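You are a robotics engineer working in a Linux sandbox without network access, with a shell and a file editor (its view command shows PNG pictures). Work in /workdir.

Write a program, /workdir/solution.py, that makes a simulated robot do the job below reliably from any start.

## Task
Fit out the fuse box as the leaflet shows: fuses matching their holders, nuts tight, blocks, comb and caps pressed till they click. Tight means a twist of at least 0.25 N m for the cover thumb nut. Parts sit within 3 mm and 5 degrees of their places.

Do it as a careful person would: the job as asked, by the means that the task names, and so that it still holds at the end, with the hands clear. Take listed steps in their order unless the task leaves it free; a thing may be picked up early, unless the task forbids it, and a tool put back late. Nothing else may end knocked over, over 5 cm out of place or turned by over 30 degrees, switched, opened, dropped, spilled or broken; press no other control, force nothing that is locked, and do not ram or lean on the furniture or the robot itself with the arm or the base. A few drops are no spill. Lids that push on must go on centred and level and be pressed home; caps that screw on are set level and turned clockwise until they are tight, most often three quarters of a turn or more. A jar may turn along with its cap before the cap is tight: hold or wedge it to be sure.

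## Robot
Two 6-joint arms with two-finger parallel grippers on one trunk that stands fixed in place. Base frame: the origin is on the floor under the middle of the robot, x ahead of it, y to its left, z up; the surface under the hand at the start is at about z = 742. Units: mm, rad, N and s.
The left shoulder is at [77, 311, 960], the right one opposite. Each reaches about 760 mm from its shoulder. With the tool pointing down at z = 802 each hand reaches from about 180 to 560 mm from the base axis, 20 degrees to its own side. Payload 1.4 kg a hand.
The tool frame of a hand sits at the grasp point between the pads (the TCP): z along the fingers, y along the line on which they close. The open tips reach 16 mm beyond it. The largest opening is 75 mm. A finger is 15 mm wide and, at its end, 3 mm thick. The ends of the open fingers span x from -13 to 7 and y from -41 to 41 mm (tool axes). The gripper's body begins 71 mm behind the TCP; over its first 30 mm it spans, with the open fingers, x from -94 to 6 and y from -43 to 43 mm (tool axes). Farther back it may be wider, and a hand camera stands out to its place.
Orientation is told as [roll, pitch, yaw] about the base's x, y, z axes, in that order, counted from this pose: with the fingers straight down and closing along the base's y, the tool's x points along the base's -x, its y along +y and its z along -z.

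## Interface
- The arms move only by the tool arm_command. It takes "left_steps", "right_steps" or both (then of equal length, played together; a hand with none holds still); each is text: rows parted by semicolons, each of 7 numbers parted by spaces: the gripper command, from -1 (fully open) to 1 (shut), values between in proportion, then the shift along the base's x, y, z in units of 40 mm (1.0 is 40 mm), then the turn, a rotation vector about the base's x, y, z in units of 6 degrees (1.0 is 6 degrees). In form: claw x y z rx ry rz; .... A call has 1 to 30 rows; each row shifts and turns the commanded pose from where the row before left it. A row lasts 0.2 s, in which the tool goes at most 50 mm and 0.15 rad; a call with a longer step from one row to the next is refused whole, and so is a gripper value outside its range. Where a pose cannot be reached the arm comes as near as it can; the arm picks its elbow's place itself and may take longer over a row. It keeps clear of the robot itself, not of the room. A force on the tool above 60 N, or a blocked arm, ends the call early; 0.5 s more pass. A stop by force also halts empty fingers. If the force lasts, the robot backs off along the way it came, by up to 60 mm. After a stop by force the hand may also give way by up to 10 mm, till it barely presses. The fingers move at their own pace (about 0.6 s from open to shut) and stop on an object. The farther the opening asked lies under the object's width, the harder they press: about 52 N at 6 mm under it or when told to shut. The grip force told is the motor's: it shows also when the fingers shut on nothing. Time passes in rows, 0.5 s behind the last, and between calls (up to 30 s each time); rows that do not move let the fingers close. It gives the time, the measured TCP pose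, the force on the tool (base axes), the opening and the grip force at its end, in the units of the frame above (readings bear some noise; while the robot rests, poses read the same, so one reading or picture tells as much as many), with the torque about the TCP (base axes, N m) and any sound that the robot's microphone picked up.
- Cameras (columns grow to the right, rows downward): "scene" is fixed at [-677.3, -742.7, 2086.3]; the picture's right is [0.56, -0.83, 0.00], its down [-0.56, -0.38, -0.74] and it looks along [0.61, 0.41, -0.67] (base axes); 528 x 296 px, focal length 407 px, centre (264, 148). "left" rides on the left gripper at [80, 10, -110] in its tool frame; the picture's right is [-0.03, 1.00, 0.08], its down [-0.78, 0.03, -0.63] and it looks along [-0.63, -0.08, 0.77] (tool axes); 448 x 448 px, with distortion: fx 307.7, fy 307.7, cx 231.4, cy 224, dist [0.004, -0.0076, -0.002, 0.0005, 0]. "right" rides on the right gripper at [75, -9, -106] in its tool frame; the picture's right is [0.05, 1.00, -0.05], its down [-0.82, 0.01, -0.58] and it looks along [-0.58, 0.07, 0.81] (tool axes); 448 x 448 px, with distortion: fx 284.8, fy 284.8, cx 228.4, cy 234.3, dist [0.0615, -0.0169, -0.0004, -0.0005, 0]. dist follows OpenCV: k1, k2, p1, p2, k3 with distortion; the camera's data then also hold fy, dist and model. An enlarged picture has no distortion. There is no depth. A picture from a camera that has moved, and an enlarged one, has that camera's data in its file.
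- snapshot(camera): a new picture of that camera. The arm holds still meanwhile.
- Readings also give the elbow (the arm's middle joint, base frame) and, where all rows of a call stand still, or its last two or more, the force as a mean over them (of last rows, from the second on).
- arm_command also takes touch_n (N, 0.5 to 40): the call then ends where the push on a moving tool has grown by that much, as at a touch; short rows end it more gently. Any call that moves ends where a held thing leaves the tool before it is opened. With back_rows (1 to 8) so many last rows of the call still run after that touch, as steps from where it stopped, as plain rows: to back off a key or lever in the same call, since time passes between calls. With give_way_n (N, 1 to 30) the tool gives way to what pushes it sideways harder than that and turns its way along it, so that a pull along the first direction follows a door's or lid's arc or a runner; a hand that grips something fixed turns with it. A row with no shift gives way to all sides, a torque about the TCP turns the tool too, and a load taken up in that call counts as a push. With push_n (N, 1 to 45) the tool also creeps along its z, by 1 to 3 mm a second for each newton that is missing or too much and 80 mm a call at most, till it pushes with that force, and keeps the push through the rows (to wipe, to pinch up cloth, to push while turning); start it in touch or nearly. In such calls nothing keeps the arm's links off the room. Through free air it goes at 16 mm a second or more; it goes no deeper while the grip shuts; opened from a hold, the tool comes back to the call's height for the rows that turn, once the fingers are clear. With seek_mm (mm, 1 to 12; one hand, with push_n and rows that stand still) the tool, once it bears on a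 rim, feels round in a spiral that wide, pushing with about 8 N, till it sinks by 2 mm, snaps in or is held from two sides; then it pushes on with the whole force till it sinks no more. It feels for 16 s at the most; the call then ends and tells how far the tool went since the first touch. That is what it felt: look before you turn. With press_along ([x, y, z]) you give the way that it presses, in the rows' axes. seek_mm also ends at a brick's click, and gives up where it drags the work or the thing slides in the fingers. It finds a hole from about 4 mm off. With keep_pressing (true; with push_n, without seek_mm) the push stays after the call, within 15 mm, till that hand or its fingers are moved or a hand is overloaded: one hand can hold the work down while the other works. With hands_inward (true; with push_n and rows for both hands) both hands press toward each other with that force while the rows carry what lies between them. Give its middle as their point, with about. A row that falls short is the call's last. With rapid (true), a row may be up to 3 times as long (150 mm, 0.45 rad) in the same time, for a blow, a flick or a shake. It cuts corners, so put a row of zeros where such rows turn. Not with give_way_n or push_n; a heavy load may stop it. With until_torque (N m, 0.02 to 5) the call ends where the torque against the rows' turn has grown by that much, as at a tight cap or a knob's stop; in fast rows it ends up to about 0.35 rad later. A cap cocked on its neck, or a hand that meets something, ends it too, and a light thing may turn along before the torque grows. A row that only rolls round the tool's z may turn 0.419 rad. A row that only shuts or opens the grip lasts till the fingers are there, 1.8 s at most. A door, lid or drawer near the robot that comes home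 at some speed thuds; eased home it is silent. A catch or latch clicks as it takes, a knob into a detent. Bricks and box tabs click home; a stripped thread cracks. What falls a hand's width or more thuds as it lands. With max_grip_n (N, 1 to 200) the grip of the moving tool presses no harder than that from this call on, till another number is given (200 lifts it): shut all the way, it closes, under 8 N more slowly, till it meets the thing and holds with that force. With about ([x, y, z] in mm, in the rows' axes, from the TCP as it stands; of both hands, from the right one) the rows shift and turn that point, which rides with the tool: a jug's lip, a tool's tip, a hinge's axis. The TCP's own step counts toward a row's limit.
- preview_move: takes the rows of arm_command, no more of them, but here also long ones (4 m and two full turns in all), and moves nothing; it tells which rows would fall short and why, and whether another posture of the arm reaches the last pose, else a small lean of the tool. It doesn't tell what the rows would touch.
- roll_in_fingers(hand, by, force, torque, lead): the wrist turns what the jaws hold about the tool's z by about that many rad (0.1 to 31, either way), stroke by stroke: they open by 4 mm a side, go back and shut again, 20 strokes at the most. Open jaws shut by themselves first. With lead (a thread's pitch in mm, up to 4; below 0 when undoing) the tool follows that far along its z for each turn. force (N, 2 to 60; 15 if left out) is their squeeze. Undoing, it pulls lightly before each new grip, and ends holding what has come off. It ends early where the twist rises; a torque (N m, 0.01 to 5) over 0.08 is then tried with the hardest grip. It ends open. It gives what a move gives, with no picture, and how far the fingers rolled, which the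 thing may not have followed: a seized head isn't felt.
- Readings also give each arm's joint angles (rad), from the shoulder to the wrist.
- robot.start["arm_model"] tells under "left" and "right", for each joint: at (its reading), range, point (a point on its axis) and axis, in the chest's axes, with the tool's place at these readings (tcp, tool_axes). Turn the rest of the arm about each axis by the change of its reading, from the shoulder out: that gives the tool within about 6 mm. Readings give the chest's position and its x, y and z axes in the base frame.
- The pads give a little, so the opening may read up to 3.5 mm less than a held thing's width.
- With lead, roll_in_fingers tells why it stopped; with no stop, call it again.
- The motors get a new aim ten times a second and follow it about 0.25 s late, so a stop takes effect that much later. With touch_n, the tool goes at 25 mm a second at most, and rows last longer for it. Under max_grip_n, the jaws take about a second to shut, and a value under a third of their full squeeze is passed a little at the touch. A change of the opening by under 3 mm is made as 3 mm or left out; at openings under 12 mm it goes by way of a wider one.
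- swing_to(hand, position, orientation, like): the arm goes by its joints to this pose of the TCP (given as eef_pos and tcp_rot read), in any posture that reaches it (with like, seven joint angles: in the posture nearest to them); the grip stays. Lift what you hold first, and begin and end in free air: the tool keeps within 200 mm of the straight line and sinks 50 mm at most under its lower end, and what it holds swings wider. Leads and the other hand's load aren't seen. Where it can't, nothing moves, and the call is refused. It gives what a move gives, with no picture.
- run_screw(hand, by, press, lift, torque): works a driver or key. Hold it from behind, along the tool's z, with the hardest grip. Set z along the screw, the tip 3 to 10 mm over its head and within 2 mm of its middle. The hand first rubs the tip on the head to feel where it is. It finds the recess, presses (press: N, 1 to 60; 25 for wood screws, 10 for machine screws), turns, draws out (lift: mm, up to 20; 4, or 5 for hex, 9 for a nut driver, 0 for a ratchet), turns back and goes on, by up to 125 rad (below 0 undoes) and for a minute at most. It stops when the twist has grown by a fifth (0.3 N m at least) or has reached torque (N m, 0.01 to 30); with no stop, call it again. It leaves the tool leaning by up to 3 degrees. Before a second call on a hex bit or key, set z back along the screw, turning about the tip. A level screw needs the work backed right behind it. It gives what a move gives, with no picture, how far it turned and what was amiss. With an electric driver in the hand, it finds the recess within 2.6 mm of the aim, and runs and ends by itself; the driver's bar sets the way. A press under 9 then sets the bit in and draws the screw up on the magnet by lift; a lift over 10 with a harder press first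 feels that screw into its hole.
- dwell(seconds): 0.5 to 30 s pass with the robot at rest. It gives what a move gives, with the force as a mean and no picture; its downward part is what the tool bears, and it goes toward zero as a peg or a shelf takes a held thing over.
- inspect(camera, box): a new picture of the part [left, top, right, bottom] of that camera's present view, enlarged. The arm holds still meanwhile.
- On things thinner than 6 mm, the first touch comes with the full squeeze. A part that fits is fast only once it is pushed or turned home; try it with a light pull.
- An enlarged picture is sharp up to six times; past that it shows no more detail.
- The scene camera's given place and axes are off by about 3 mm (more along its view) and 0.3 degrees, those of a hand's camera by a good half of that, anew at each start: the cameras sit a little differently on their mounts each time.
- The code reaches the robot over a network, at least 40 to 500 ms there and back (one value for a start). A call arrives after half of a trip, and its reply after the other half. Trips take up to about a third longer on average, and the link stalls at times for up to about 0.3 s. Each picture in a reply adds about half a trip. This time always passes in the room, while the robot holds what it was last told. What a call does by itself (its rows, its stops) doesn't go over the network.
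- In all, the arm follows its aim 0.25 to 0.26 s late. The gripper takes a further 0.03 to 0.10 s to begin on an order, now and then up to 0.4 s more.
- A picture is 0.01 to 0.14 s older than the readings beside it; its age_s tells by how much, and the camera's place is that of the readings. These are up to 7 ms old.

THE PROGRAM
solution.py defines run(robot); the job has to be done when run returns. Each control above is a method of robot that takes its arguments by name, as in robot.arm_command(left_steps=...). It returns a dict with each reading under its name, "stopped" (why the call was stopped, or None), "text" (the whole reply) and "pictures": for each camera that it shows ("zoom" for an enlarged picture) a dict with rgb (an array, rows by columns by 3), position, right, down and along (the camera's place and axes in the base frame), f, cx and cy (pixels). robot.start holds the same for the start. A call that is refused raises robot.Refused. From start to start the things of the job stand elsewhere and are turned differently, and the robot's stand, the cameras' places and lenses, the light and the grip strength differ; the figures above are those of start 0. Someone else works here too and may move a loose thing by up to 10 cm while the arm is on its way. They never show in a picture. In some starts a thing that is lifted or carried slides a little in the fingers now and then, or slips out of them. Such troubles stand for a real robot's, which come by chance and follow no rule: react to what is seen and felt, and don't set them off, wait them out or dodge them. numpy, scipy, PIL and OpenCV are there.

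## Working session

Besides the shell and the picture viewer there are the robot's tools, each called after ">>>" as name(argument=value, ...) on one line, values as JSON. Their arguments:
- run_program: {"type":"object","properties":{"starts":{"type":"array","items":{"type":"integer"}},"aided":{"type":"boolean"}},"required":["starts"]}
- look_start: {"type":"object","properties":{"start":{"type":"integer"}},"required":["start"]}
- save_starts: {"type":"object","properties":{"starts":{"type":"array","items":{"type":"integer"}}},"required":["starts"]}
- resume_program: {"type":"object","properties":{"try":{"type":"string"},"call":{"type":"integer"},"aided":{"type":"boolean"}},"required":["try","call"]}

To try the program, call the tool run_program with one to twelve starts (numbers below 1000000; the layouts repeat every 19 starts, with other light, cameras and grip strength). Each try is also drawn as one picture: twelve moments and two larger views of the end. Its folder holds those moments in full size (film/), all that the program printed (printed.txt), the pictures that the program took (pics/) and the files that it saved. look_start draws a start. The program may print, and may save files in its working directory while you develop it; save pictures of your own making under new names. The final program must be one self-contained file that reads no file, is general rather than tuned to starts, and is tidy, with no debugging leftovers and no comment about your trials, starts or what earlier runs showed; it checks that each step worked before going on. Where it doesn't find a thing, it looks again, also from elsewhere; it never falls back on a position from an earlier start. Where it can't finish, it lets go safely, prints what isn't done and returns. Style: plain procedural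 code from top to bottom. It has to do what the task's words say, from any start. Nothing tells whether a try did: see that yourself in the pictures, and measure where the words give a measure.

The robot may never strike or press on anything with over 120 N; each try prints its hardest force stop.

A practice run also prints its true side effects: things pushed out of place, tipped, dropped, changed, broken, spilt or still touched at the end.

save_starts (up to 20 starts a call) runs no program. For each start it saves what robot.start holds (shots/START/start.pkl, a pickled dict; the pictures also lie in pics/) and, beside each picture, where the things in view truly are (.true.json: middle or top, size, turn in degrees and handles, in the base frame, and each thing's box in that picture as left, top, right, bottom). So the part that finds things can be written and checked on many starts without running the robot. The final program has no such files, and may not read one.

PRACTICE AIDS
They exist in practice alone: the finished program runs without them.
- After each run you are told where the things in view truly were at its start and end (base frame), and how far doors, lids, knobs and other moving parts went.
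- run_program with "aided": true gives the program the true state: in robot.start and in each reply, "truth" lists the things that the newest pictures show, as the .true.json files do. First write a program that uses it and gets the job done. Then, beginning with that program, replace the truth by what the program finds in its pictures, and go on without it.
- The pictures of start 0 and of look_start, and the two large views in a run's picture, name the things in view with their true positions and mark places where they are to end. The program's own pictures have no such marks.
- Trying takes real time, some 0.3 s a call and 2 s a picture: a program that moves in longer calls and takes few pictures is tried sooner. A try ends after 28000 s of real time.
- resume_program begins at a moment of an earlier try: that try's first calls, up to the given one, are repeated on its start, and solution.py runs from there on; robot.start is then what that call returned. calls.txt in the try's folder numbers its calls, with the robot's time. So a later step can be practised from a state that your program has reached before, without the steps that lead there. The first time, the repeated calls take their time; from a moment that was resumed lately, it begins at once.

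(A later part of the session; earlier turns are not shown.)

```bash
cd /workdir && cat src/c_fit.py src/d_find.py
```

```text
# ---------------------------------------------------------------------------
# Fitting shapes to pictures
# ---------------------------------------------------------------------------
def project(view, points):
    """Pixels of points that are given in the camera's frame."""
    return points[..., :2] / np.maximum(points[..., 2:], 1.0) * view.f + view.centre


def rays_of(view, pixels):
    flat = (np.asarray(pixels, float) - view.centre) / view.f
    return np.concatenate([flat, np.ones_like(flat[..., :1])], -1)


def cast(rays, bodies):
    """For each ray of the camera: the depth, body, paint and normal of the first solid that it meets.

    A body is its solids and their pose in the camera's frame."""
    count = len(rays)
    depth, owner = np.full(count, np.inf), np.full(count, -1)
    paint, normal = np.tile(np.array(PAINT["table"], float), (count, 1)), np.zeros((count, 3))
    directions = unit(rays)
    for index, (solids, T) in enumerate(bodies):
        eye, local = inverse(T)[:3, 3], rays @ T[:3, :3]
        middles = apply(T, [s.middle for s in solids])
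        least = (middles ** 2).sum(1) - np.array([s.radius for s in solids]) ** 2
        near = middles @ directions.T > np.where(least > 0, np.sqrt(np.abs(least)), -np.inf)[:, None]
        for s, mask in zip(solids, near):
            picked = np.flatnonzero(mask)
            height = s.planes[:, :3] @ eye + s.planes[:, 3]
            front = height > 0
            if not len(picked) or not front.any():
                continue
            nearness = (s.planes[:, :3] / -np.where(height == 0, -1e-9, height)[:, None]) @ local[picked].T
            enter = nearness[front].min(0)
            hit = (enter > nearness[~front].max(0)) & (enter > 1 / depth[picked])
            picked = picked[hit]
            depth[picked], owner[picked], paint[picked] = 1 / enter[hit], index, PAINT[s.paint]
            normal[picked] = s.planes[front][nearness[front][:, hit].argmin(0), :3] @ T[:3, :3].T
    return depth, owner, paint, normal


def shaded(view, paint, normal):
    """Rough colours under light from above."""
    upward = np.where(normal.any(1), normal @ view.camera[2, :3], 1.0)
    return paint * (0.62 + 0.38 * np.clip(upward, -0.3, 1))[:, None]


def edge_samples(view, solids, T, others, spacing=5.0):
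    """Points on those edges of a body that should show in the picture, with the change of colour across them."""
    edges = np.concatenate([s.edges for s in solids])
    trust = np.concatenate([np.full(len(s.edges), s.trust) for s in solids])
    to_eye = unit(inverse(T)[:3, 3] - edges[:, 0])
    facing = np.einsum("ijk,ik->ij", edges[:, 2:], to_eye) > 0
    sharp = (edges[:, 2] * edges[:, 3]).sum(1) < 0.5
    ends = apply(T, edges[:, :2])
    shows = (trust > 0) & facing.any(1) & (sharp | ~facing.all(1)) & (ends[..., 2] > 15).all(1)
    pixels = project(view, ends)
    lengths = np.linalg.norm(pixels[:, 1] - pixels[:, 0], axis=1)
    counts = np.where(shows, np.minimum(lengths / spacing + 0.7, 400), 0).astype(int)
    line = np.repeat(np.arange(len(edges)), counts)
    share = (np.arange(len(line)) - np.repeat(np.cumsum(counts) - counts, counts) + 0.5) / counts[line]
    points = edges[line, 0] + share[:, None] * (edges[line, 1] - edges[line, 0])
    seen = apply(T, points)
    at = project(view, seen)
    inside = ((at > 3) & (at < np.array(view.image.shape[1::-1]) - 4)).all(1)
    line, share, points, seen, at = line[inside], share[inside], points[inside], seen[inside], at[inside]
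    across = unit(pixels[line, 1] - pixels[line, 0])[:, ::-1] * (1, -1)
    sides = np.concatenate([at + k * across for k in (-1.2, 1.2, -5, 5)])
    depth, owner, paint, normal = cast(rays_of(view, sides), [(solids, T)] + others)
    colour = shaded(view, paint, normal).reshape(4, -1, 3)
    depth, owner, normal = depth.reshape(4, -1), owner.reshape(4, -1), normal.reshape(4, -1, 3)
    before = (seen[:, 2] - depth) / (1 + 4 * seen[:, 2] / view.f)
    hidden = (before[:2] > 1).any(0) | ((before > 3) & (owner > 0)).any(0)
    change = colour[1] - colour[0]
    crease = ((normal[0] * normal[1]).sum(1) < 0.5) & (np.abs(before[:2]) < 1).any(0)
    keep = ~hidden & (owner[:2] == 0).any(0) & (crease | (np.abs(change).max(1) > 25))
    return Record(points=points[keep], at=at[keep], across=across[keep], change=change[keep],
                  line=line[keep], share=share[keep], trust=trust[line[keep]])


def edge_strength(gradient, change):
    """How well colour gradients agree with the expected changes; weak expectations take either sign."""
    size = np.linalg.norm(gradient, axis=-1)
    along = np.maximum((gradient * unit(change)).sum(-1), 0)
    return np.where(np.abs(change).max(-1) > 45, along * along / np.maximum(size, 1e-6), 0.7 * size)


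def edge_matches(view, samples, reach):
    """Search across each edge sample, up to reach pixels, for the edge in the picture."""
    steps = np.arange(-reach - 2, reach + 3, dtype=float)
    grid = (samples.at[:, None] + steps[:, None] * samples.across[:, None]).astype(np.float32)
    profile = cv2.remap(view.image, grid[..., 0], grid[..., 1], cv2.INTER_LINEAR, borderMode=cv2.BORDER_REPLICATE)
    pooled, count = profile.astype(np.float32), np.ones(len(profile))
    for k in (1, 2):
        same = samples.line[k:] == samples.line[:-k]
        pooled[k:] += profile[:-k] * same[:, None, None]
        pooled[:-k] += profile[k:] * same[:, None, None]
        count[k:] += same
        count[:-k] += same
    pooled /= count[:, None, None]
    strength = edge_strength(pooled[:, 2:] - pooled[:, :-2], samples.change[:, None])
    peak = (strength[:, 1:-1] >= strength[:, :-2]) & (strength[:, 1:-1] > strength[:, 2:])
    contrast = strength[:, 1:-1] / (pooled[:, 2:-2].mean(2) + 25)
    best = (peak * np.sqrt(contrast) * np.exp(-0.7 * (steps[2:-2] / reach) ** 2)).argmax(1)
    rows = np.arange(len(best))
    a, b, c = (strength[rows, best + k] for k in range(3))
    offset = steps[best + 2] + np.clip(0.5 * (a - c) / np.minimum(a - 2 * b + c, -1e-6), -0.5, 0.5)
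    samples.quality = peak[rows, best] * np.clip((contrast[rows, best] - 0.05) / 0.2, 0, 1)
    samples.found = (samples.at * samples.across).sum(1) + offset
    return samples


def edge_equations(view, samples, T):
    """Pixel errors of matched edges, and their slopes for a turn and a shift of the body in its own frame."""
    seen = apply(T, samples.points)
    errors = (project(view, seen) * samples.across).sum(1) - samples.found
    outward = -(seen[:, :2] * samples.across).sum(1, keepdims=True) / seen[:, 2:]
    slope = (np.concatenate([samples.across, outward], 1) * view.f / seen[:, 2:]) @ T[:3, :3]
    return errors, np.concatenate([np.cross(samples.points, slope), slope], 1)


def best_shift(view, samples, reach):
    """The shift in the picture that lays the edge samples best onto its edges, and how well (0 to 1)."""
    stride = max(1, round(reach / 12))
    image = cv2.GaussianBlur(view.image.astype(np.float32), (0, 0), 0.5 + 0.7 * stride)
    slopes = [cv2.Sobel(image, -1, dx, 1 - dx, ksize=1) / (image.mean(2, keepdims=True) + 25) for dx in (1, 0)]
    steps = np.arange(-(reach // stride), reach // stride + 1) * stride
    shifts = np.stack(np.meshgrid(steps, steps), -1).reshape(-1, 2).astype(int)
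    some = np.linspace(0, len(samples.at) - 1, min(120, len(samples.at))).astype(int)
    at = np.clip(samples.at[some].round().astype(int) + shifts[:, None], 0, np.array(image.shape[1::-1]) - 1)
    gradient = sum(slopes[k][at[..., 1], at[..., 0]] * samples.across[some, k, None] for k in (0, 1))
    strength = edge_strength(gradient, samples.change[some]) * (0.5 + 0.7 * stride)
    scores = (strength / (strength + 0.2)).mean(1)
    best = (scores * (1 - 0.1 * (shifts ** 2).sum(1) / reach ** 2)).argmax()
    return shifts[best], scores[best]


def fit_edges(views, solids, T, others, spread, reaches=(4.0, 2.5, 1.5)):
    """Lay a body's edges onto those in the views, searching within these reaches (mm) in turn.

    Spread is how far the pose T may be off: in tilt, in heading, sideways and in height."""
    axes = np.kron(np.eye(2), T[:3, :3])
    start, prior = T, axes.T @ np.diag(np.array(spread, float)[[0, 0, 1, 2, 2, 3]] ** -2) @ axes
    for reach in reaches:
        matches = []
        for view in views:
            to_camera = inverse(view.camera)
            hiding = [(s, to_camera @ P) for s, P in others] + view.riders
            samples = edge_samples(view, solids, to_camera @ T, hiding)
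            if len(samples.at) > 5:
                samples.scale = view.f / apply(to_camera @ T, samples.points)[:, 2].mean()
                samples.reach = int(np.clip(reach * samples.scale, 2, 30))
                matches.append((view, edge_matches(view, samples, samples.reach)))
        if not matches:
            return Record(T=start, information=prior, support=0.0, seen=0.0)
        for narrowing in (1, 2, 4, 4):
            information, gradient, agreeing = prior.copy(), prior @ difference(start, T), 0.0
            for view, samples in matches:
                errors, slopes = edge_equations(view, samples, inverse(view.camera) @ T)
                weights = samples.quality * samples.trust
                agreeing += weights @ np.exp(-0.5 * (errors / (0.8 + 0.25 * samples.scale)) ** 2)
                doubt = (0.5 + (0.15 * samples.scale) ** 2) * (1 + 0.6 * samples.scale)
                weights = weights / doubt / (1 + (errors * narrowing / samples.reach) ** 2)
                information += slopes.T @ (slopes * weights[:, None])
                gradient += slopes.T @ (weights * errors)
            T = nudged(T, -np.linalg.solve(information, gradient))
    return Record(T=T, information=information, support=agreeing / sum(s.trust.sum() for _, s in matches),
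                  seen=sum(5 * len(s.at) / s.scale for _, s in matches))


# ---------------------------------------------------------------------------
# Finding things by their colours
# ---------------------------------------------------------------------------
TINTS = ("table", "white", "grey", "black", "blue", "red", "green", "yellow", "orange", "wood", "hidden")
HIDDEN = TINTS.index("hidden")
SHOWS_AS = {
    "white": {"white": 1, "grey": 0.5}, "grey": {"grey": 1, "black": 0.7, "table": 0.4, "blue": 0},
    "black": {"black": 1, "grey": 0.5, "table": -0.3}, "steel": {"white": 1, "grey": 1, "black": 0.5, "table": 0},
    "blue": {"blue": 1}, "red": {"red": 1, "orange": 0.5}, "green": {"green": 1}, "yellow": {"yellow": 1, "wood": 0},
    "orange": {"orange": 1, "red": 0.7}, "board": {"wood": 1, "orange": 0.5, "yellow": 0.5, "table": 0},
    "gloss": {"black": 1, "grey": 1, "white": 0.3, "table": -0.2},
    "pine": {"wood": 1, "yellow": 0.3, "white": 0.2}, "paper": {**dict.fromkeys(TINTS, 0), "white": 1, "table": -1},
}


def outline_mask(view, bodies, margin=0):
    """The pixels that these bodies (posed in the camera's frame) cover."""
    mask = np.zeros(view.image.shape[:2], np.uint8)
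    for solids, T in bodies:
        for s in solids:
            corners = apply(T, s.corners)
            if corners[:, 2].max() > 1:
                cv2.fillConvexPoly(mask, cv2.convexHull(project(view, corners).clip(-3e4, 3e4).astype(np.int32)), 1)
    return cv2.dilate(mask, np.ones((2 * margin + 1,) * 2, np.uint8)) > 0


def tint_map(view):
    """The tint of each pixel, with a hidden border."""
    hue, saturation, value = cv2.split(cv2.cvtColor(view.image * view.arm.gains, cv2.COLOR_RGB2HSV))
    hidden = outline_mask(view, view.riders)
    table = np.percentile(np.append(value[~hidden & ((saturation > 0.12) | (value < 130))], 100), 30)
    small = cv2.resize(np.where(hidden, table, np.minimum(value, 1.5 * table)).astype(np.uint8), None, fx=0.25, fy=0.25)
    around = cv2.resize(cv2.medianBlur(small, 2 * int(view.f / 50) + 1), value.shape[::-1])
    hue = (hue + 30) % 360 - 30
    vivid = saturation * value / (value + 12)
    tests = {
        "hidden": hidden,
        "blue": (hue > 205) & (hue < 255) & (vivid > 0.36), "green": (hue > 85) & (hue < 170) & (vivid > 0.25),
        "red": (hue < 10) & (vivid > 0.45), "orange": (hue < 28) & (vivid > 0.62),
        "yellow": (hue > 36) & (hue < 70) & (vivid > 0.52),
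        "wood": (hue > 8) & (hue < 65) & (vivid > 0.13) & (value > 1.5 * table),
        "black": value < 0.68 * around, "white": (vivid < 0.22) & (value > 1.55 * table),
        "grey": (vivid < 0.4 * min(np.median(vivid[~hidden]), 0.25)) | ((hue > 170) & (hue < 280)),
    }
    tints = np.select(list(tests.values()), [TINTS.index(name) for name in tests]).astype(np.uint8)
    tints[[0, -1]] = tints[:, [0, -1]] = HIDDEN
    return tints


@functools.lru_cache(None)
def colour_probes(kind, colour, size, rest):
    """For nine ways of looking at a resting thing: points on it and round it, and what each tint scores there."""
    solids = shape(kind, colour, size)
    T = resting_poses(kind, solids)[rest]
    names = [name for name in SHOWS_AS if any(s.paint == name for s in solids)]
    own = [max(SHOWS_AS[name], key=SHOWS_AS[name].get) for name in names if name != "black" or len(names) == 1]
    rules = [(SHOWS_AS[name], -1) for name in names] + [({tint: -1 for tint in own}, 1)]
    table = np.array([[rule.get(tint, other) for tint in TINTS[:HIDDEN]] + [0] for rule, other in rules], np.float32)
    cameras = np.array([rot(EZ, k * math.pi / 4) @ rot(EX, math.pi + 0.6 * (k > 0)) for k in range(9)])
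    random, points, rows = np.random.default_rng(0), [], []
    for R in cameras:
        camera = pose(R, -450 * R[:, 2])
        seen = apply(inverse(camera) @ T, corners_of(solids))
        flat = seen[:, :2] / seen[:, 2:]
        step = math.sqrt(np.ptp(flat, axis=0).prod()) / 36
        grid = np.meshgrid(*(np.arange(a - 8 * step, b + 8 * step, step) for a, b in zip(flat.min(0), flat.max(0))), [1.0])
        rays = np.concatenate(grid, -1)
        depth, _, paint, _ = cast(rays.reshape(-1, 3), [(solids, inverse(camera) @ T)])
        depth = depth.reshape(rays.shape[:2])
        away, nearest = ndimage.distance_transform_edt(np.isinf(depth), return_indices=True)
        groups = [(paint == PAINT[name]).all(1) for name in names] + [((away > 3) & (away < 8)).ravel()]
        chance = sum(group / math.sqrt(group.sum() + 5) for group in groups)
        picked = random.choice(len(chance), 130, replace=False, p=chance / chance.sum())
        points.append(apply(inverse(T) @ camera, (rays * depth[tuple(nearest)][..., None]).reshape(-1, 3)[picked]))
        rows.append(np.argmax(groups, 0)[picked])
    return Record(T=T, points=np.array(points, np.float32), rows=np.array(rows), table=table,
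                  towards=-cameras[:, :, 2] @ T[:3, :3])


def tints_at(view, points):
    """The tints at points that are given in the camera's frame."""
    at = (project(view, points) + 0.5).clip(0, len(view.tints) - 1).astype(int)
    return view.tints[at[..., 1], at[..., 0]]


def clearness(view, points):
    """How much a view's word counts for at these points: more when it is near, enlarged and steep."""
    towards = view.camera[:3, 3] - points
    return view.f * towards[..., 2] / length(towards) ** 2


def colour_scores(view, probes, poses):
    """How well the view's tints agree with a thing at each of these poses (up to 1), and the share that shows."""
    T = inverse(view.camera) @ poses
    way = (inverse(T)[:, :3, 3] @ probes.towards.T).argmax(1)
    tints = tints_at(view, apply(T.astype(np.float32), probes.points[way]))
    return probes.table[probes.rows[way], tints].mean(1), (tints != HIDDEN).mean(1)


def colour_search(views, thing, rest, table_z, count):
    """The likeliest few places for a thing that rests on the table in this way."""
    probes = colour_probes(thing.kind, thing.colour, thing.size, rest)
    tints, anchor, step, turns = {
        "box": (("grey", "black"), (0, 0, RAIL_Z), 12, 24), "cover": (("white",), (82, 0, COVER_Z), 18, 24),
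        "rack": (("wood",), (0, 0, 20), 15, 24), "leaflet": (("white",), (20, 0, 43), 25, 36),
        "isolator": (("white",), (0, 0, 18), 9, 24), "holder": ((thing.colour,), (0, 0, 42), 7, 24),
        "comb": (("orange", "red"), (0, 0, 17), 5, 48), "fuse": ((thing.colour,), (0, 0, 19), 3, 24 if rest else 1),
    }.get(thing.kind, (("black", "grey"), (0, 0, 9), 4, 12 if rest else 1))
    anchor, wanted = apply(probes.T, np.array(anchor) * thing.size), np.isin(TINTS, tints)

    grid = np.array([[step, 0, 150], [0, step, -780], [0, 0, table_z + anchor[2]], [0, 0, 1]])
    votes = np.zeros((1560 // step, 780 // step), np.float32)
    for view in views:
        lens = np.array([[view.f, 0, view.centre[0]], [0, view.f, view.centre[1]], [0, 0, 1]])
        ballots = np.append(wanted[:HIDDEN] - 0.3, 0).astype(np.float32)[view.tints]
        votes += cv2.warpPerspective(ballots, lens @ inverse(view.camera)[:3] @ grid, votes.shape[::-1],
                                     flags=cv2.WARP_INVERSE_MAP | cv2.INTER_NEAREST)
    blobs, found = ndimage.label(votes > 0.05, np.ones((3, 3)))[0], []
    moves = np.array(list(itertools.product((0, -step, step), (0, -step, step), (0,), (0, -6 / turns, 6 / turns)[:turns])))

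    def rated(places, witnesses):
        poses = pose(rot(EZ, places[:, 3]), places[:, :3]) @ shift(-anchor) @ probes.T
        score, share = np.mean([colour_scores(view, probes, poses) for view in witnesses], 0)
        return score / (0.7 * share + 0.3), poses

    for rows, columns in ndimage.value_indices(blobs, ignore_value=0).values():
        spots = np.stack([columns, rows, np.ones(len(rows))], 1) @ grid[:3].T
        worth = [(clearness(view, spots) * (tints_at(view, apply(inverse(view.camera), spots)) != HIDDEN)).mean()
                 for view in views if len(spots) > 2]
        witnesses = [views[k] for k in np.argsort(worth)[::-1][:6] if worth[k] > 0.15]
        if not witnesses:
            continue
        places = np.array([(*spot, 2 * math.pi * k / turns) for spot in spots for k in range(turns)])
        scores = rated(places, witnesses[:3])[0]
        for _ in range(3):
            best = places[scores.argmax()]
            if scores.max() < 0.1:
                break
            scores[(length(places[:, :2] - best[:2]) < 4 * step) & (np.cos(places[:, 3] - best[3]) > 0.8)] = -1
            for fineness in (0.5, 0.5, 0.25, 0.12):
                fine, poses = rated(best + fineness * moves, witnesses)
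                best = best + fineness * moves[fine.argmax()]
            found.append(Record(colour=fine.max(), T=poses[fine.argmax()], rest=rest, views=witnesses))
    return sorted((f for f in found if f.colour > 0.25), key=lambda f: -f.colour)[:count]
```

```bash
cd /workdir && cat src/e_calib.py src/f_move.py
```

```text
# ---------------------------------------------------------------------------
# Calibration: the arms' errors, the table's height and the kit's size follow from seeing the same things often
# ---------------------------------------------------------------------------
HALF_TURN = spin(EZ, math.pi)


def solids_of(thing):
    return shape(thing.kind, thing.colour, thing.size)


def centre_of(thing, T=None):
    return apply(thing.T if T is None else T, middle_of(solids_of(thing)))


def bodies_of(world, but=None):
    return [(solids_of(t), t.T) for t in world.things if t is not but and t.T is not None]


def true_camera(arm, errors, q):
    return nudged(true_tool(arm.hand, errors, q) @ arm.mount, errors[..., -6:])


def sighting(look, thing, fit):
    """A thing's fitted pose in the camera's frame, with the weights that its errors deserve."""
    T = inverse(look[0].camera) @ fit.T
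    wobble = np.kron(np.diag([0.0006, 0.2]), T[:3, :3].T)
    wobble[3:, :3] = 0.0006 * T[:3, :3].T @ np.cross(np.eye(3), T[:3, 3]).T
    covariance = 2 * np.linalg.inv(fit.information) + wobble @ wobble.T
    return Record(view=look[0], thing=thing, T=pose(T[:3, :3], T[:3, 3] / thing.size),
                  weights=np.linalg.cholesky(np.linalg.inv(covariance)).T)


def calibrate(world, sightings):
    things = [t for t in world.things if any(s.thing is t for s in sightings)]
    centres, count = np.array([centre_of(t) for t in things]), len(ERROR_SPREAD)
    centres[:, 2] = world.table_z
    rests = shift(-centres) @ np.array([t.T for t in things])
    spread = np.concatenate([ERROR_SPREAD, ERROR_SPREAD, [20, 0.1], [100, 100, 1] * len(things)])
    x = np.concatenate([arm.errors for arm in world.arms] + [np.zeros(2 + 3 * len(things))]) / spread

    def unpack(x):
        left, right, rise, growth, moves = np.split(x * spread, 2 * count + np.array([-count, 0, 1, 2]), -1)
        moves = moves.reshape(len(x), -1, 3)
        places = pose(rot(EZ, moves[..., 2]), centres + moves * (1, 1, 0) + rise[..., None] * EZ)
        poses = places @ pose(rests[:, :3, :3], rests[:, :3, 3] * (1 + growth[..., None]))
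        return (left, right), world.table_z + rise, world.size * (1 + growth), poses

    def misfits(x):
        errors, _, size, poses = unpack(x)
        parts = []
        for arm, e in zip(world.arms, errors):
            own = [s for s in sightings if s.view.arm is arm]
            seen = np.array([s.T for s in own])
            cameras = true_camera(arm, e[:, None], np.array([s.view.q for s in own]))
            which = [[t is s.thing for t in things].index(True) for s in own]
            off = difference(cameras @ pose(seen[:, :3, :3], seen[:, :3, 3] * size[..., None]), poses[:, which])
            parts.append(times(np.array([s.weights for s in own]), off))
        return np.concatenate(parts, 1)

    for tolerance in (100, 50, 20, 10, 5, 3, 2, 2):
        values = misfits(np.vstack([x, x + 1e-4 * np.eye(len(x))]))
        trust = 1 / (1 + (values[0] ** 2).mean(1, keepdims=True) / tolerance ** 2) ** 0.75
        slopes = (1e4 * (values[1:] - values[0]) * trust).reshape(len(x), -1)
        x = x - np.linalg.solve(slopes @ slopes.T + np.eye(len(x)), slopes @ (values[0] * trust).ravel() + x)
    errors, table_z, size, poses = unpack(x[None])
    world.table_z, world.size = table_z.item(), round(size.item(), 4)
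    for arm, e in zip(world.arms, errors):
        arm.errors = e[0]
    for thing, T in zip(things, poses[0]):
        thing.T = T
    for thing in world.things:
        thing.size = world.size
    return np.sqrt((values[0] ** 2).mean(1))


def first_sightings(world, looks, thing):
    """Find a large thing while the cameras' places are still rough: the sightings that agree best with each other."""
    solids, found = solids_of(thing), []
    for look in looks:
        guesses = [g for rest in range(len(resting_poses(thing.kind, solids)))
                   for g in colour_search(look[:1], thing, rest, world.table_z, 2)]
        for guess in sorted(guesses, key=lambda g: -g.colour)[:2]:
            if guess.colour > 0.4:
                fit = fit_edges(look[:1], solids, guess.T, [], (3 * DEG, 5 * DEG, 8, 15), (10, 6, 3, 2))
                found.append(Record(look=look, fit=fit, rest=guess.rest, score=guess.colour * fit.support ** 2))

    def agreeing(lead):
        return [f for f in found if f.rest == lead.rest and f.fit.support > 0.45
                and length(f.fit.T[:3, 3] - lead.fit.T[:3, 3]) < 70
                and min(length(difference(f.fit.T, T)[:3]) for T in (lead.fit.T, lead.fit.T @ HALF_TURN)) < 15 * DEG]

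    group = max(map(agreeing, found), key=lambda g: sum(f.score ** 2 for f in g), default=[])
    if group:
        lead = max(group, key=lambda f: f.score)
        thing.T = laid_flat(world, thing, lead.fit.T, lead.rest)
    for f in group:
        if length(difference(f.fit.T, thing.T)[:3]) > 90 * DEG:
            signs = np.tile(np.diag(HALF_TURN)[:3], 2)
            f.fit.T, f.fit.information = f.fit.T @ HALF_TURN, f.fit.information * np.outer(signs, signs)
    return [sighting(f.look, thing, f.fit) for f in group]


def laid_flat(world, thing, T, rest):
    """The pose nearest to T in which the thing rests on the table in this way."""
    flat = resting_poses(thing.kind, solids_of(thing))[rest]
    heading = rotvec(T[:3, :3] @ flat[:3, :3].T)[2]
    return pose(rot(EZ, heading), (*centre_of(thing, T)[:2], world.table_z)) @ flat


def further_sightings(world, looks, thing):
    sightings, solids = [], solids_of(thing)
    for look in looks:
        seen = apply(inverse(look[0].camera), centre_of(thing))
        if length(seen) < 560 and seen[2] > 0.5 * length(seen):
            fit = fit_edges(look, solids, thing.T, bodies_of(world, thing), (2 * DEG, 2 * DEG, 5, 8), (4, 1.5))
            if fit.support > 0.45 and fit.seen > 120:
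                sightings.append(sighting(look, thing, fit))
    return sightings


def update_cameras(looks):
    for view in itertools.chain(*looks):
        view.camera = true_camera(view.arm, view.arm.errors, view.q)


# ---------------------------------------------------------------------------
# Finding things with calibrated cameras
# ---------------------------------------------------------------------------
def without(view, bodies):
    """The view with the tints of these bodies hidden."""
    covered = outline_mask(view, [(solids, inverse(view.camera) @ T) for solids, T in bodies], 1)
    return Record(**{**vars(view), "tints": np.where(covered, np.uint8(HIDDEN), view.tints)})


def candidates(world, views, thing):
    """Places where the thing may lie, rated by the tints and edges of the views that show them; best first."""
    solids, found = solids_of(thing), []
    for rest in range(len(resting_poses(thing.kind, solids))):
        found += colour_search(views, thing, rest, world.table_z, 10 if thing.kind in ("cap", "nut") else 3)
    for guess in found:
        reaches = (25, 12, 6) if thing.kind == "leaflet" else (5, 2.5, 1.5)
        fit = fit_edges(guess.views[:4], solids, guess.T, bodies_of(world, thing), (0.2 * DEG, 5 * DEG, 5, 0.3), reaches)
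        guess.T, guess.support, guess.score = fit.T, fit.support, fit.support * math.sqrt(guess.colour)
    return sorted(found, key=lambda f: -f.score)


# ---------------------------------------------------------------------------
# Moving and looking
# ---------------------------------------------------------------------------
FULL_OPENING = 75.0


class Trouble(Exception):
    """A step did not work; the text says what was seen or felt."""


def take_in(world, reply):
    for arm in world.arms:
        arm.q = arm_joints(arm.hand, read_pose(reply, arm.hand))[0]
        arm.gap = reply[arm.hand + "_finger_gap"]
        arm.force = np.array(reply.get(arm.hand + "_mean force", reply[arm.hand + "_contact_force"]))
    world.clicks += "click" in reply["text"] or "snap" in reply["text"]


def tool_pose(arm):
    return true_tool(arm.hand, arm.errors, arm.q)


def joint_path(hand, start, end, pace=1.0):
    """The joints after each row of an even move; pace 1 is as fast as rows may go."""
    poses = arm_chain(hand, np.linspace(start, end, 21))[0]
    steps = difference(poses[:-1], poses[1:])
    rows = 20 * max(length(steps[:, :3]).max() / 0.145, length(steps[:, 3:]).max() / 45) / pace
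    return list(np.linspace(start, end, int(rows) + 2)[1:])


def play(world, arm, stops, pace=1.0, still=0, **options):
    """Command the arm through these joint settings, with the fingers told to go to arm.opening."""
    path = [arm.command]
    for q in stops:
        path += joint_path(arm.hand, path[-1], q, pace)
    path += path[-1:] * still
    for first in range(0, len(path) - 1, 30):
        part = np.array(path[first:first + 31])
        T = arm_chain(arm.hand, part)[0]
        rows = np.column_stack([np.full(len(T) - 1, 1 - 2 * arm.opening / FULL_OPENING), np.diff(T[:, :3, 3], axis=0) / 40,
                                rotvec(T[1:, :3, :3] @ T[:-1, :3, :3].swapaxes(1, 2)) / (6 * DEG)])
        text = ";".join(" ".join(f"{value:.5f}" for value in row) for row in rows)
        reply = world.robot.arm_command(**{arm.hand + "_steps": text}, **options)
        take_in(world, reply)
        arm.command = part[-1]
        if reply["stopped"] or "out of reach" in reply["text"]:
            arm.command = arm.q
            raise Trouble(reply["stopped"] or "the arm did not get there")


def settle(world, arm, T, tolerance=0.5, tries=6):
    """Bring the tool to T in free air, making up for what the joints' friction holds back."""
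    goal = joints_for(arm, T)[0]
    for _ in range(tries):
        off = difference(tool_pose(arm), T)
        if length(off[3:]) < tolerance and length(off[:3]) < 0.012 * tolerance:
            break
        play(world, arm, [arm.command + 0.8 * (goal - arm.q)], 0.3, 2)


def leaning(arm, q, force, torque=(0, 0, 0)):
    """The command with which the joints' springs make the tool push like this while the arm stands at q."""
    T, points, axes = arm_chain(arm.hand, q)
    return q + (1e-3 * np.cross(axes, T[:3, 3] - points) @ force + axes @ torque) / JOINT_STIFFNESS


def set_opening(world, arm, opening, **options):
    arm.opening = min(max(opening, 0.0), FULL_OPENING)
    play(world, arm, [], still=2, **options)


def picture(world, arm, box=(0, 0, 448, 448)):
    shot = world.robot.inspect(camera=arm.hand, box=[int(v) for v in box])["pictures"]["zoom"]
    return Record(image=cv2.GaussianBlur(shot["rgb"], (0, 0), 0.7), f=shot["f"], arm=arm, q=arm.q,
                  centre=np.array([shot["cx"], shot["cy"]]) - 0.5, camera=true_camera(arm, arm.errors, arm.q),
                  riders=[(gripper_shape(round(arm.gap)), inverse(arm.mount))])


def close_up(world, arm, points, margin=10):
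    """An enlarged picture of these points, with a margin in mm."""
    seen = apply(inverse(true_camera(arm, arm.errors, arm.q)), points)
    at = project(arm.lens, seen).clip(0, 448)
    side = np.clip(np.ptp(at, axis=0).max() + 2 * margin * arm.lens.f / max(seen[:, 2].mean(), 50), 90, 448)
    corner = np.clip((at.min(0) + at.max(0) - side) / 2, 0, 448 - side).astype(int)
    return picture(world, arm, (*corner, *(corner + int(side))))


def new_world(robot):
    world = Record(robot=robot, arms=[], things=[], table_z=740.0, size=1.0, clicks=0)
    for hand in HANDS:
        shot = robot.start["pictures"][hand]
        u, _, v = np.linalg.svd(np.stack([shot["right"], shot["down"], shot["along"]], 1))
        start = read_pose(robot.start, hand)
        world.arms.append(Record(
            hand=hand, errors=np.zeros(len(ERROR_SPREAD)), mount=inverse(start) @ pose(u @ v, shot["position"]),
            lens=Record(f=shot["f"], centre=np.array([shot["cx"], shot["cy"]])),
            command=arm_joints(hand, start)[0], opening=FULL_OPENING))
    take_in(world, robot.start)
    return world
```

```bash
cd /workdir && cat tools/lib.py tools/dev.py tools/ex.py tools/sv.py tools/t_cal.py tools/t_find.py tools/mont.py solution.py
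```

```text
import glob as _g, sys as _s
_s.path[:0]=['/workdir/tools']
for _f in sorted(_g.glob('/workdir/src/*.py')): exec(compile(open(_f).read(),_f,'exec'))
from dev import load, decode, rundir
from mont import mont
np.set_printoptions(precision=2,suppress=True,linewidth=170)
def campose(p):
    u,_,vt=np.linalg.svd(np.stack([p['right'],p['down'],p['along']],1)); return pose(u@vt,p['position'])
import pickle, numpy as np, cv2, time
class Rec:
    """dev wrapper that logs every call"""
    def __init__(s, robot, name='log.pkl'):
        s.r=robot; s.start=robot.start; s.Refused=robot.Refused; s.f=open(name,'wb'); s.n=0
        s.put('start',{},robot.start)
    def put(s,name,kw,rep):
        d=dict(rep) if isinstance(rep,dict) else {'refused':str(rep)}
        if 'pictures' in d: d['pictures']={k:{a:(b if a!='rgb' else cv2.imencode('.jpg',b[:,:,::-1],[cv2.IMWRITE_JPEG_QUALITY,97,cv2.IMWRITE_JPEG_SAMPLING_FACTOR,cv2.IMWRITE_JPEG_SAMPLING_FACTOR_444])[1]) for a,b in v.items()} for k,v in d['pictures'].items()}
        d['wall']=time.time(); d['cpu']=time.process_time()
        pickle.dump((s.n,name,kw,d),s.f); s.f.flush()
    def __getattr__(s,name):
        fn=getattr(s.r,name)
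        def call(**kw):
            s.n+=1
            try: rep=fn(**kw)
            except s.r.Refused as e:
                s.put(name,kw,e); raise
            s.put(name,kw,rep); return rep
        return call
def rundir(run):
    import glob,os
    return run if isinstance(run,str) and os.path.isdir(run) else glob.glob(f'/workdir/runs/{int(run):03d}_*')[0]
def decode(v):
    if v['rgb'].ndim!=3: v['rgb']=cv2.imdecode(v['rgb'],1)[:,:,::-1].copy()
    return v
def load(run, pics=True):
    out=[]
    with open(rundir(run)+'/log.pkl','rb') as f:
        while True:
            try: e=pickle.load(f)
            except (EOFError,pickle.UnpicklingError): break
            if pics:
                for k,v in e[3].get('pictures',{}).items(): decode(v)
            out.append(e)
    return out
from sv import *
from dev import Rec
import lib
def begin(robot,s,ck=None):
    robot=Rec(robot)
    if ck: w=pickle.load(open(ck,'rb')); w.robot=robot; robot.n=w.n; return w
    w=new_world(robot); o=pickle.load(open(f'/workdir/v/w{s}.pkl','rb')); w.things,w.table_z,w.size=o.things,o.table_z,o.size
    for a,b in zip(w.arms,o.arms): a.errors,a.gains=b.errors,b.gains
    w.tr=truth_of(load(f'/workdir/runs/008_start{s}',False)); w.m=np.nanmedian([err(t,w.tr) for t in w.things],0)
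    w.box=w.things[0]; w.box.colour=COLOURS
    if w.box.T[0,1]<0: w.box.T=w.box.T@HALF_TURN
    return w
def small(w,kind,colour,xy):
    t=Record(kind=kind,colour=colour,size=w.size,T=shift((xy[0]+w.m[0],xy[1]+w.m[1],w.table_z))); w.things.append(t); return t
def save(w):
    w.n=w.robot.n; pickle.dump(Record(**{**vars(w),'robot':None}),open(f'ck{w.n}.pkl','wb')); print('CK',w.n)
_t=lib.take_in
def _take(w,r): w.last={k:v for k,v in r.items() if k!='pictures'}; _t(w,r)
lib.take_in=take_in=_take
def show(w,a,tag,T=None):
    r=w.last; ex=[k for k in r['text'].split('\n') if not k.startswith(('left_','right_','chest','time')) and 'joints allow' not in k]
    d='' if T is None else ((tool_pose(a)[:3,3]-T[:3,3])@w.box.T[:3,:3]).round(1).tolist()+[(rotvec(tool_pose(a)[:3,:3]@T[:3,:3].T)@w.box.T[:3,:3]/DEG).round(1).tolist()]
    print(tag,d,'F',a.force.round(0).astype(int).tolist(),'gap',a.gap,*ex)
def go(w,a,T,pace=1,still=2,**kw):
    q,room=joints_for(a,T); assert room>0,room
    play(w,a,[q],pace,still,**kw)
def line(w,a,A,B,pace=.3,still=2,n=4,**kw):
    d=difference(A,B); q=joints_for(a,nudged(A,np.linspace(0,1,n+1)[:,None]*d))[0]; play(w,a,list(q[1:]-q[0]+a.command),pace,still,**kw)
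NP=[0]
def refit(w,a,t,spread,reaches=(6,3,1.5,1),zoom=None):
    v=close_up(w,a,apply(t.T,corners_of(solids_of(t)) if zoom is None else zoom)); f=fit_edges([v],solids_of(t),t.T,bodies_of(w,t),spread,reaches)
    print('fit',t.kind,(difference(t.T,f.T)/[DEG,DEG,DEG,1,1,1]).round(1).tolist(),round(f.support,2)); t.T=f.T
    NP[0]+=1; cv2.imwrite(f'f{NP[0]:02d}.png',draw(v,bodies_of(w))); return v
def pic(w,a,pts,margin=15):
    NP[0]+=1; cv2.imwrite(f'f{NP[0]:02d}.png',bgr(close_up(w,a,pts,margin)))
UP=lambda z:shift((0,0,z))
def grab(w,a,t,G,width,**kw):
    a.opening=min(75,width+30); go(w,a,UP(130)@t.T@G); go(w,a,t.T@G@UP(-45),.6)
    refit(w,a,t,(.3*DEG,5*DEG,5,1)); settle(w,a,t.T@G@UP(-30),1); line(w,a,t.T@G@UP(-30),t.T@G); settle(w,a,t.T@G,.7)
    set_opening(w,a,0,**kw); show(w,a,'grip',t.T@G); G=inverse(t.T)@tool_pose(a); go(w,a,UP(150)@t.T@G,.5); t.T=tool_pose(a)@inverse(G)
    refit(w,a,t,(2*DEG,2*DEG,2,2),(4,2,1)); return inverse(t.T)@tool_pose(a)
def trial(w,a,T,offs,top,depth,f=4):
    for o in offs:
        P=shift(w.box.T[:3,:3]@np.array(o,float))@T
        settle(w,a,UP(top+5)@P,1); line(w,a,UP(top+5)@P,UP(top+1)@P,n=1); settle(w,a,UP(top+2)@P,.4); show(w,a,'hover',T)
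        line(w,a,UP(top+2)@P,UP(top-8)@P); show(w,a,' down',T)
        play(w,a,[leaning(a,a.command,(0,0,-f))],.1,3); show(w,a,' lean',T)
        if tool_pose(a)[2,3]-T[2,3]<top-depth: return
        go(w,a,UP(top+12)@P,.3)
def press(w,a,T,fs=(3,6,10,15,20,25,30,35,40)):
    w.clicks=0
    for f in fs:
        if f<16: q=a.q
        play(w,a,[leaning(a,q,(0,0,-f))],.2,3); show(w,a,f'F{f}',T)
        if w.clicks: break
    play(w,a,[a.q],.2,3); play(w,a,[a.q],.2,3); show(w,a,'relaxed',T); pic(w,a,[T[:3,3]],35)

def sideview(w,b,c):
    home=tool_pose(b); w.nv=0
    for el in (5,-25):
        best=None
        for az in range(20,100,10):
            for roll in range(0,360,15):
                C=pose(rot(EZ,az*DEG)@rot(EY,(90+el)*DEG)@rot(EZ,roll*DEG),c)@UP(-260)@spin(EX,-.25); T=C@inverse(b.mount); q,room=joints_for(b,T)
                if room>.1 and T[2,3]>870 and arm_chain(b.hand,q)[1][3:,2].min()>870 and (best is None or T[2,3]>best[2,3]): best=T
        if best is not None: go(w,b,best,.8); pic(w,b,[c],25)
    go(w,b,home)
from lib import *
import time,pickle,os
MIX=float(os.environ.get('MIX',0))
STARTS=(1,2,3,4,5,6,7,8,9,29,11,12)
def truth_of(L):
    out=[]
    for e in L:
        t=e[3].get('truth',[]); t=t['things'] if isinstance(t,dict) else t
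        for a in t:
            old=[b for b in out if b['name']==a['name'] and (np.linalg.norm(np.subtract(a['centre'],b['centre']))<10 or not('cap' in a['name'] or 'nut' in a['name']))]
            for b in old: out.remove(b)
            out.append(a)
    return out
def survey_views(s):
    L=load(f'/workdir/runs/008_start{s}'); r=L[0][3]
    arms={h:Record(hand=h,errors=np.zeros(39),mount=inverse(read_pose(r,h))@campose(r['pictures'][h])) for h in HANDS}
    views=[]
    for n,name,kw,r in L:
        if 'left_eef_pos' in r: last=r
        if name=='inspect':
            p=r['pictures']['zoom']; a=arms[kw['camera']]; C=campose(p)
            views.append(Record(image=cv2.GaussianBlur(p['rgb'],(0,0),.7),f=p['f'],centre=np.array([p['cx'],p['cy']])-.5,camera=C,arm=a,q=(1-MIX)*arm_joints(a.hand,C@inverse(a.mount))[0]+MIX*read_joints(last,a.hand),riders=[(gripper_shape(75),inverse(a.mount))]))
    for a in arms.values():
        px=np.concatenate([v.image[::4,::4].reshape(-1,3) for v in views if v.arm is a]); px=px[px.max(1)<245]; px=px[px.min(1)>np.percentile(px.min(1),92)]
        a.gains=1/np.median(px/px.mean(1,keepdims=True),0).astype(np.float32)
    for v in views: v.tints=tint_map(v)
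    return arms,views,truth_of(L)
PAL=np.array([(70,50,40),(255,255,255),(130,130,140),(0,0,0),(0,0,255),(255,0,0),(0,200,0),(255,255,0),(255,120,0),(220,170,120),(90,0,90)],np.uint8)[:,::-1]
def bgr(v): return np.ascontiguousarray(v.image[:,:,::-1].clip(0,255).astype(np.uint8))
def draw(view,bodies,z=1):
    im=cv2.resize(bgr(view),None,fx=z,fy=z,interpolation=cv2.INTER_CUBIC); B=[(s,inverse(view.camera)@T) for s,T in bodies]
    for i,(s,T) in enumerate(B):
        e=edge_samples(view,s,T,B[:i]+B[i+1:]+view.riders,3)
        for u in e.at: cv2.circle(im,tuple(((u+.5)*z-.5).round().astype(int)),0 if z<2 else 1,(255,0,255),-1)
    return im
NAME={'box':'fuse box base','cover':'fuse box cover','rack':'fuse rack','isolator':'isolator block','holder':'{} fuse holder','fuse':'{} cartridge fuse','comb':'busbar comb','cap':'fuse cap','nut':'cover thumb nut','leaflet':'leaflet'}
def err(t,tr):
    c=[np.array(a['centre']) for a in tr if a['name']==NAME[t.kind].format(t.colour)]
    if t.T is None: return np.full(3,999.)
    return min((centre_of(t)-a for a in c),key=length,default=np.full(3,np.nan))
import sys; sys.path[:0]=['/workdir/tools']
from sv import *
for s in map(int,sys.argv[1:]):
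    arms,views,tr=survey_views(s); looks=[views[k:k+3] for k in range(0,54,3)]; t0=time.process_time()
    th=[Record(kind=k,colour=c,size=1.0,T=None) for k,c in [('box',None),('cover',None),('isolator',None)]+[('holder',c) for c in COLOURS]]
    w=Record(arms=list(arms.values()),things=th,table_z=740.,size=1.)
    S=[first_sightings(w,looks,t) for t in th]; t1=time.process_time()
    e=calibrate(w,sum(S,[])); update_cameras(looks); out=f'{s} {[len(a) for a in S]} {np.percentile(e,[50,90])} {t1-t0:.1f}s'
    for it in range(2):
        S=[further_sightings(w,looks,t) for t in th]; e=calibrate(w,sum(S,[])); update_cameras(looks); out+=f' | {len(e)} {np.percentile(e,[50,90])}'
    E=np.array([err(t,tr) for t in th]); m=np.nanmedian(E,0)
    print(out,f'size {w.size} z {w.table_z:.1f} {time.process_time()-t1:.1f}s',m,length(E-m).round(1))
    pickle.dump(w,open(f'v/w{s}.pkl','wb'))
import sys; sys.path[:0]=['/workdir/tools']
from sv import *
for s in map(int,sys.argv[1:]):
    arms,views,tr=survey_views(s); w=pickle.load(open(f'v/w{s}.pkl','rb'))
    for a in w.arms: arms[a.hand].errors=a.errors
    update_cameras([views]); out=[]; old=w.things; w.things=old[:2]; m=np.nanmedian([err(t,tr) for t in old],0); tt=[]
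    for group in ([('leaflet',None)],[('rack',None)]+[('holder',c) for c in COLOURS],[('isolator',None),('comb',None)],[('fuse',c) for c in COLOURS],[('cap',None),('nut',None)]):
        t0=time.process_time(); V=[without(v,bodies_of(w)) for v in views]
        for k,c in group:
            t=Record(kind=k,colour=c,size=w.size,T=None); f=candidates(w,V[::3] if k in('leaflet','rack','holder','isolator') else V,t); n={'cap':5,'nut':3}.get(k,1); o=k[:3]
            for g in f[:n][::-1]: t.T=g.T; o=f'{g.rest}:{g.colour*100:.0f}/{g.support*100:.0f}/{length(err(t,tr)-m):.0f} '+o
            if n==1 and len(f)>1: o+=f'>{f[1].score*100:.0f}'
            out.append(o); w.things.append(t)
        tt.append(round(time.process_time()-t0))
    print(s,tt,'; '.join(out))
import sys, cv2, numpy as np
def mont(ims, cols, scale=1.0, labels=None):
    h=max(i.shape[0] for i in ims); w=max(i.shape[1] for i in ims)
    rows=(len(ims)+cols-1)//cols
    M=np.zeros((rows*h,cols*w,3),np.uint8)
    for k,i in enumerate(ims):
        r,c=divmod(k,cols)
        M[r*h:r*h+i.shape[0],c*w:c*w+i.shape[1]]=i
        if labels: cv2.putText(M,str(labels[k]),(c*w+3,r*h+int(16/min(scale,1))),0,0.5/min(scale,1),(0,255,255),1 if scale>=1 else 2)
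    if scale!=1: M=cv2.resize(M,None,fx=scale,fy=scale,interpolation=cv2.INTER_AREA if scale<1 else cv2.INTER_CUBIC)
    return M
if __name__=='__main__':
    out,cols,scale=sys.argv[1],int(sys.argv[2]),float(sys.argv[3])
    fs=sys.argv[4:]
    cv2.imwrite(out,mont([cv2.imread(f) for f in fs],cols,scale,[('/'.join(f.split('/')[1:]))[-30:] for f in fs]))
import sys; sys.path[:0]=['/workdir/tools']
from ex import *
def run(robot):
    w=begin(robot,2,'/workdir/runs/013_start2/ck122.pkl'); a,b=w.arms; s=w.size; h=w.things[4]
    G=pose(rot(EY,-20*DEG)@TOOL_DOWN)@UP(-11); f=w.things[-1]; f.T=h.T@UP(29.8*s)
    t=small(w,'nut',None,(376,-78)); t.T=t.T@spin(EZ,-1.2); g=grab(w,a,t,UP(10*s)@G,24)
    st=lambda:w.box.T@shift(np.array([-85,0,STUD_Z])*s)@spin(EZ,1.3)
    sideview(w,b,apply(tool_pose(a)@inverse(g),(0,0,7)))
    go(w,a,UP(60)@st()@g); go(w,a,UP(25)@st()@g,.5); t.T=tool_pose(a)@inverse(g); refit(w,a,w.box,(1*DEG,1*DEG,2,2),(3,1.5,1)); refit(w,a,t,(2*DEG,.1*DEG,1,1),(2,1)); g=inverse(t.T)@tool_pose(a)
    T=st()@g; w.g=g; w.st=st(); save(w)
    for o in [(0,0,0),(1,0,0),(-1,0,0),(0,1,0),(0,-1,0)]:
        P=shift(o)@T; settle(w,a,UP(5)@P,1); line(w,a,UP(5)@P,UP(2)@P,n=1); settle(w,a,UP(2)@P,.4); show(w,a,'hover',T); pic(w,a,[st()[:3,3]],25)
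        line(w,a,UP(2)@P,UP(-10)@P); show(w,a,' down',T); pic(w,a,[st()[:3,3]],25); save(w)
        if tool_pose(a)[2,3]-T[2,3]<-2: break
        go(w,a,UP(12)@P,.3)
```

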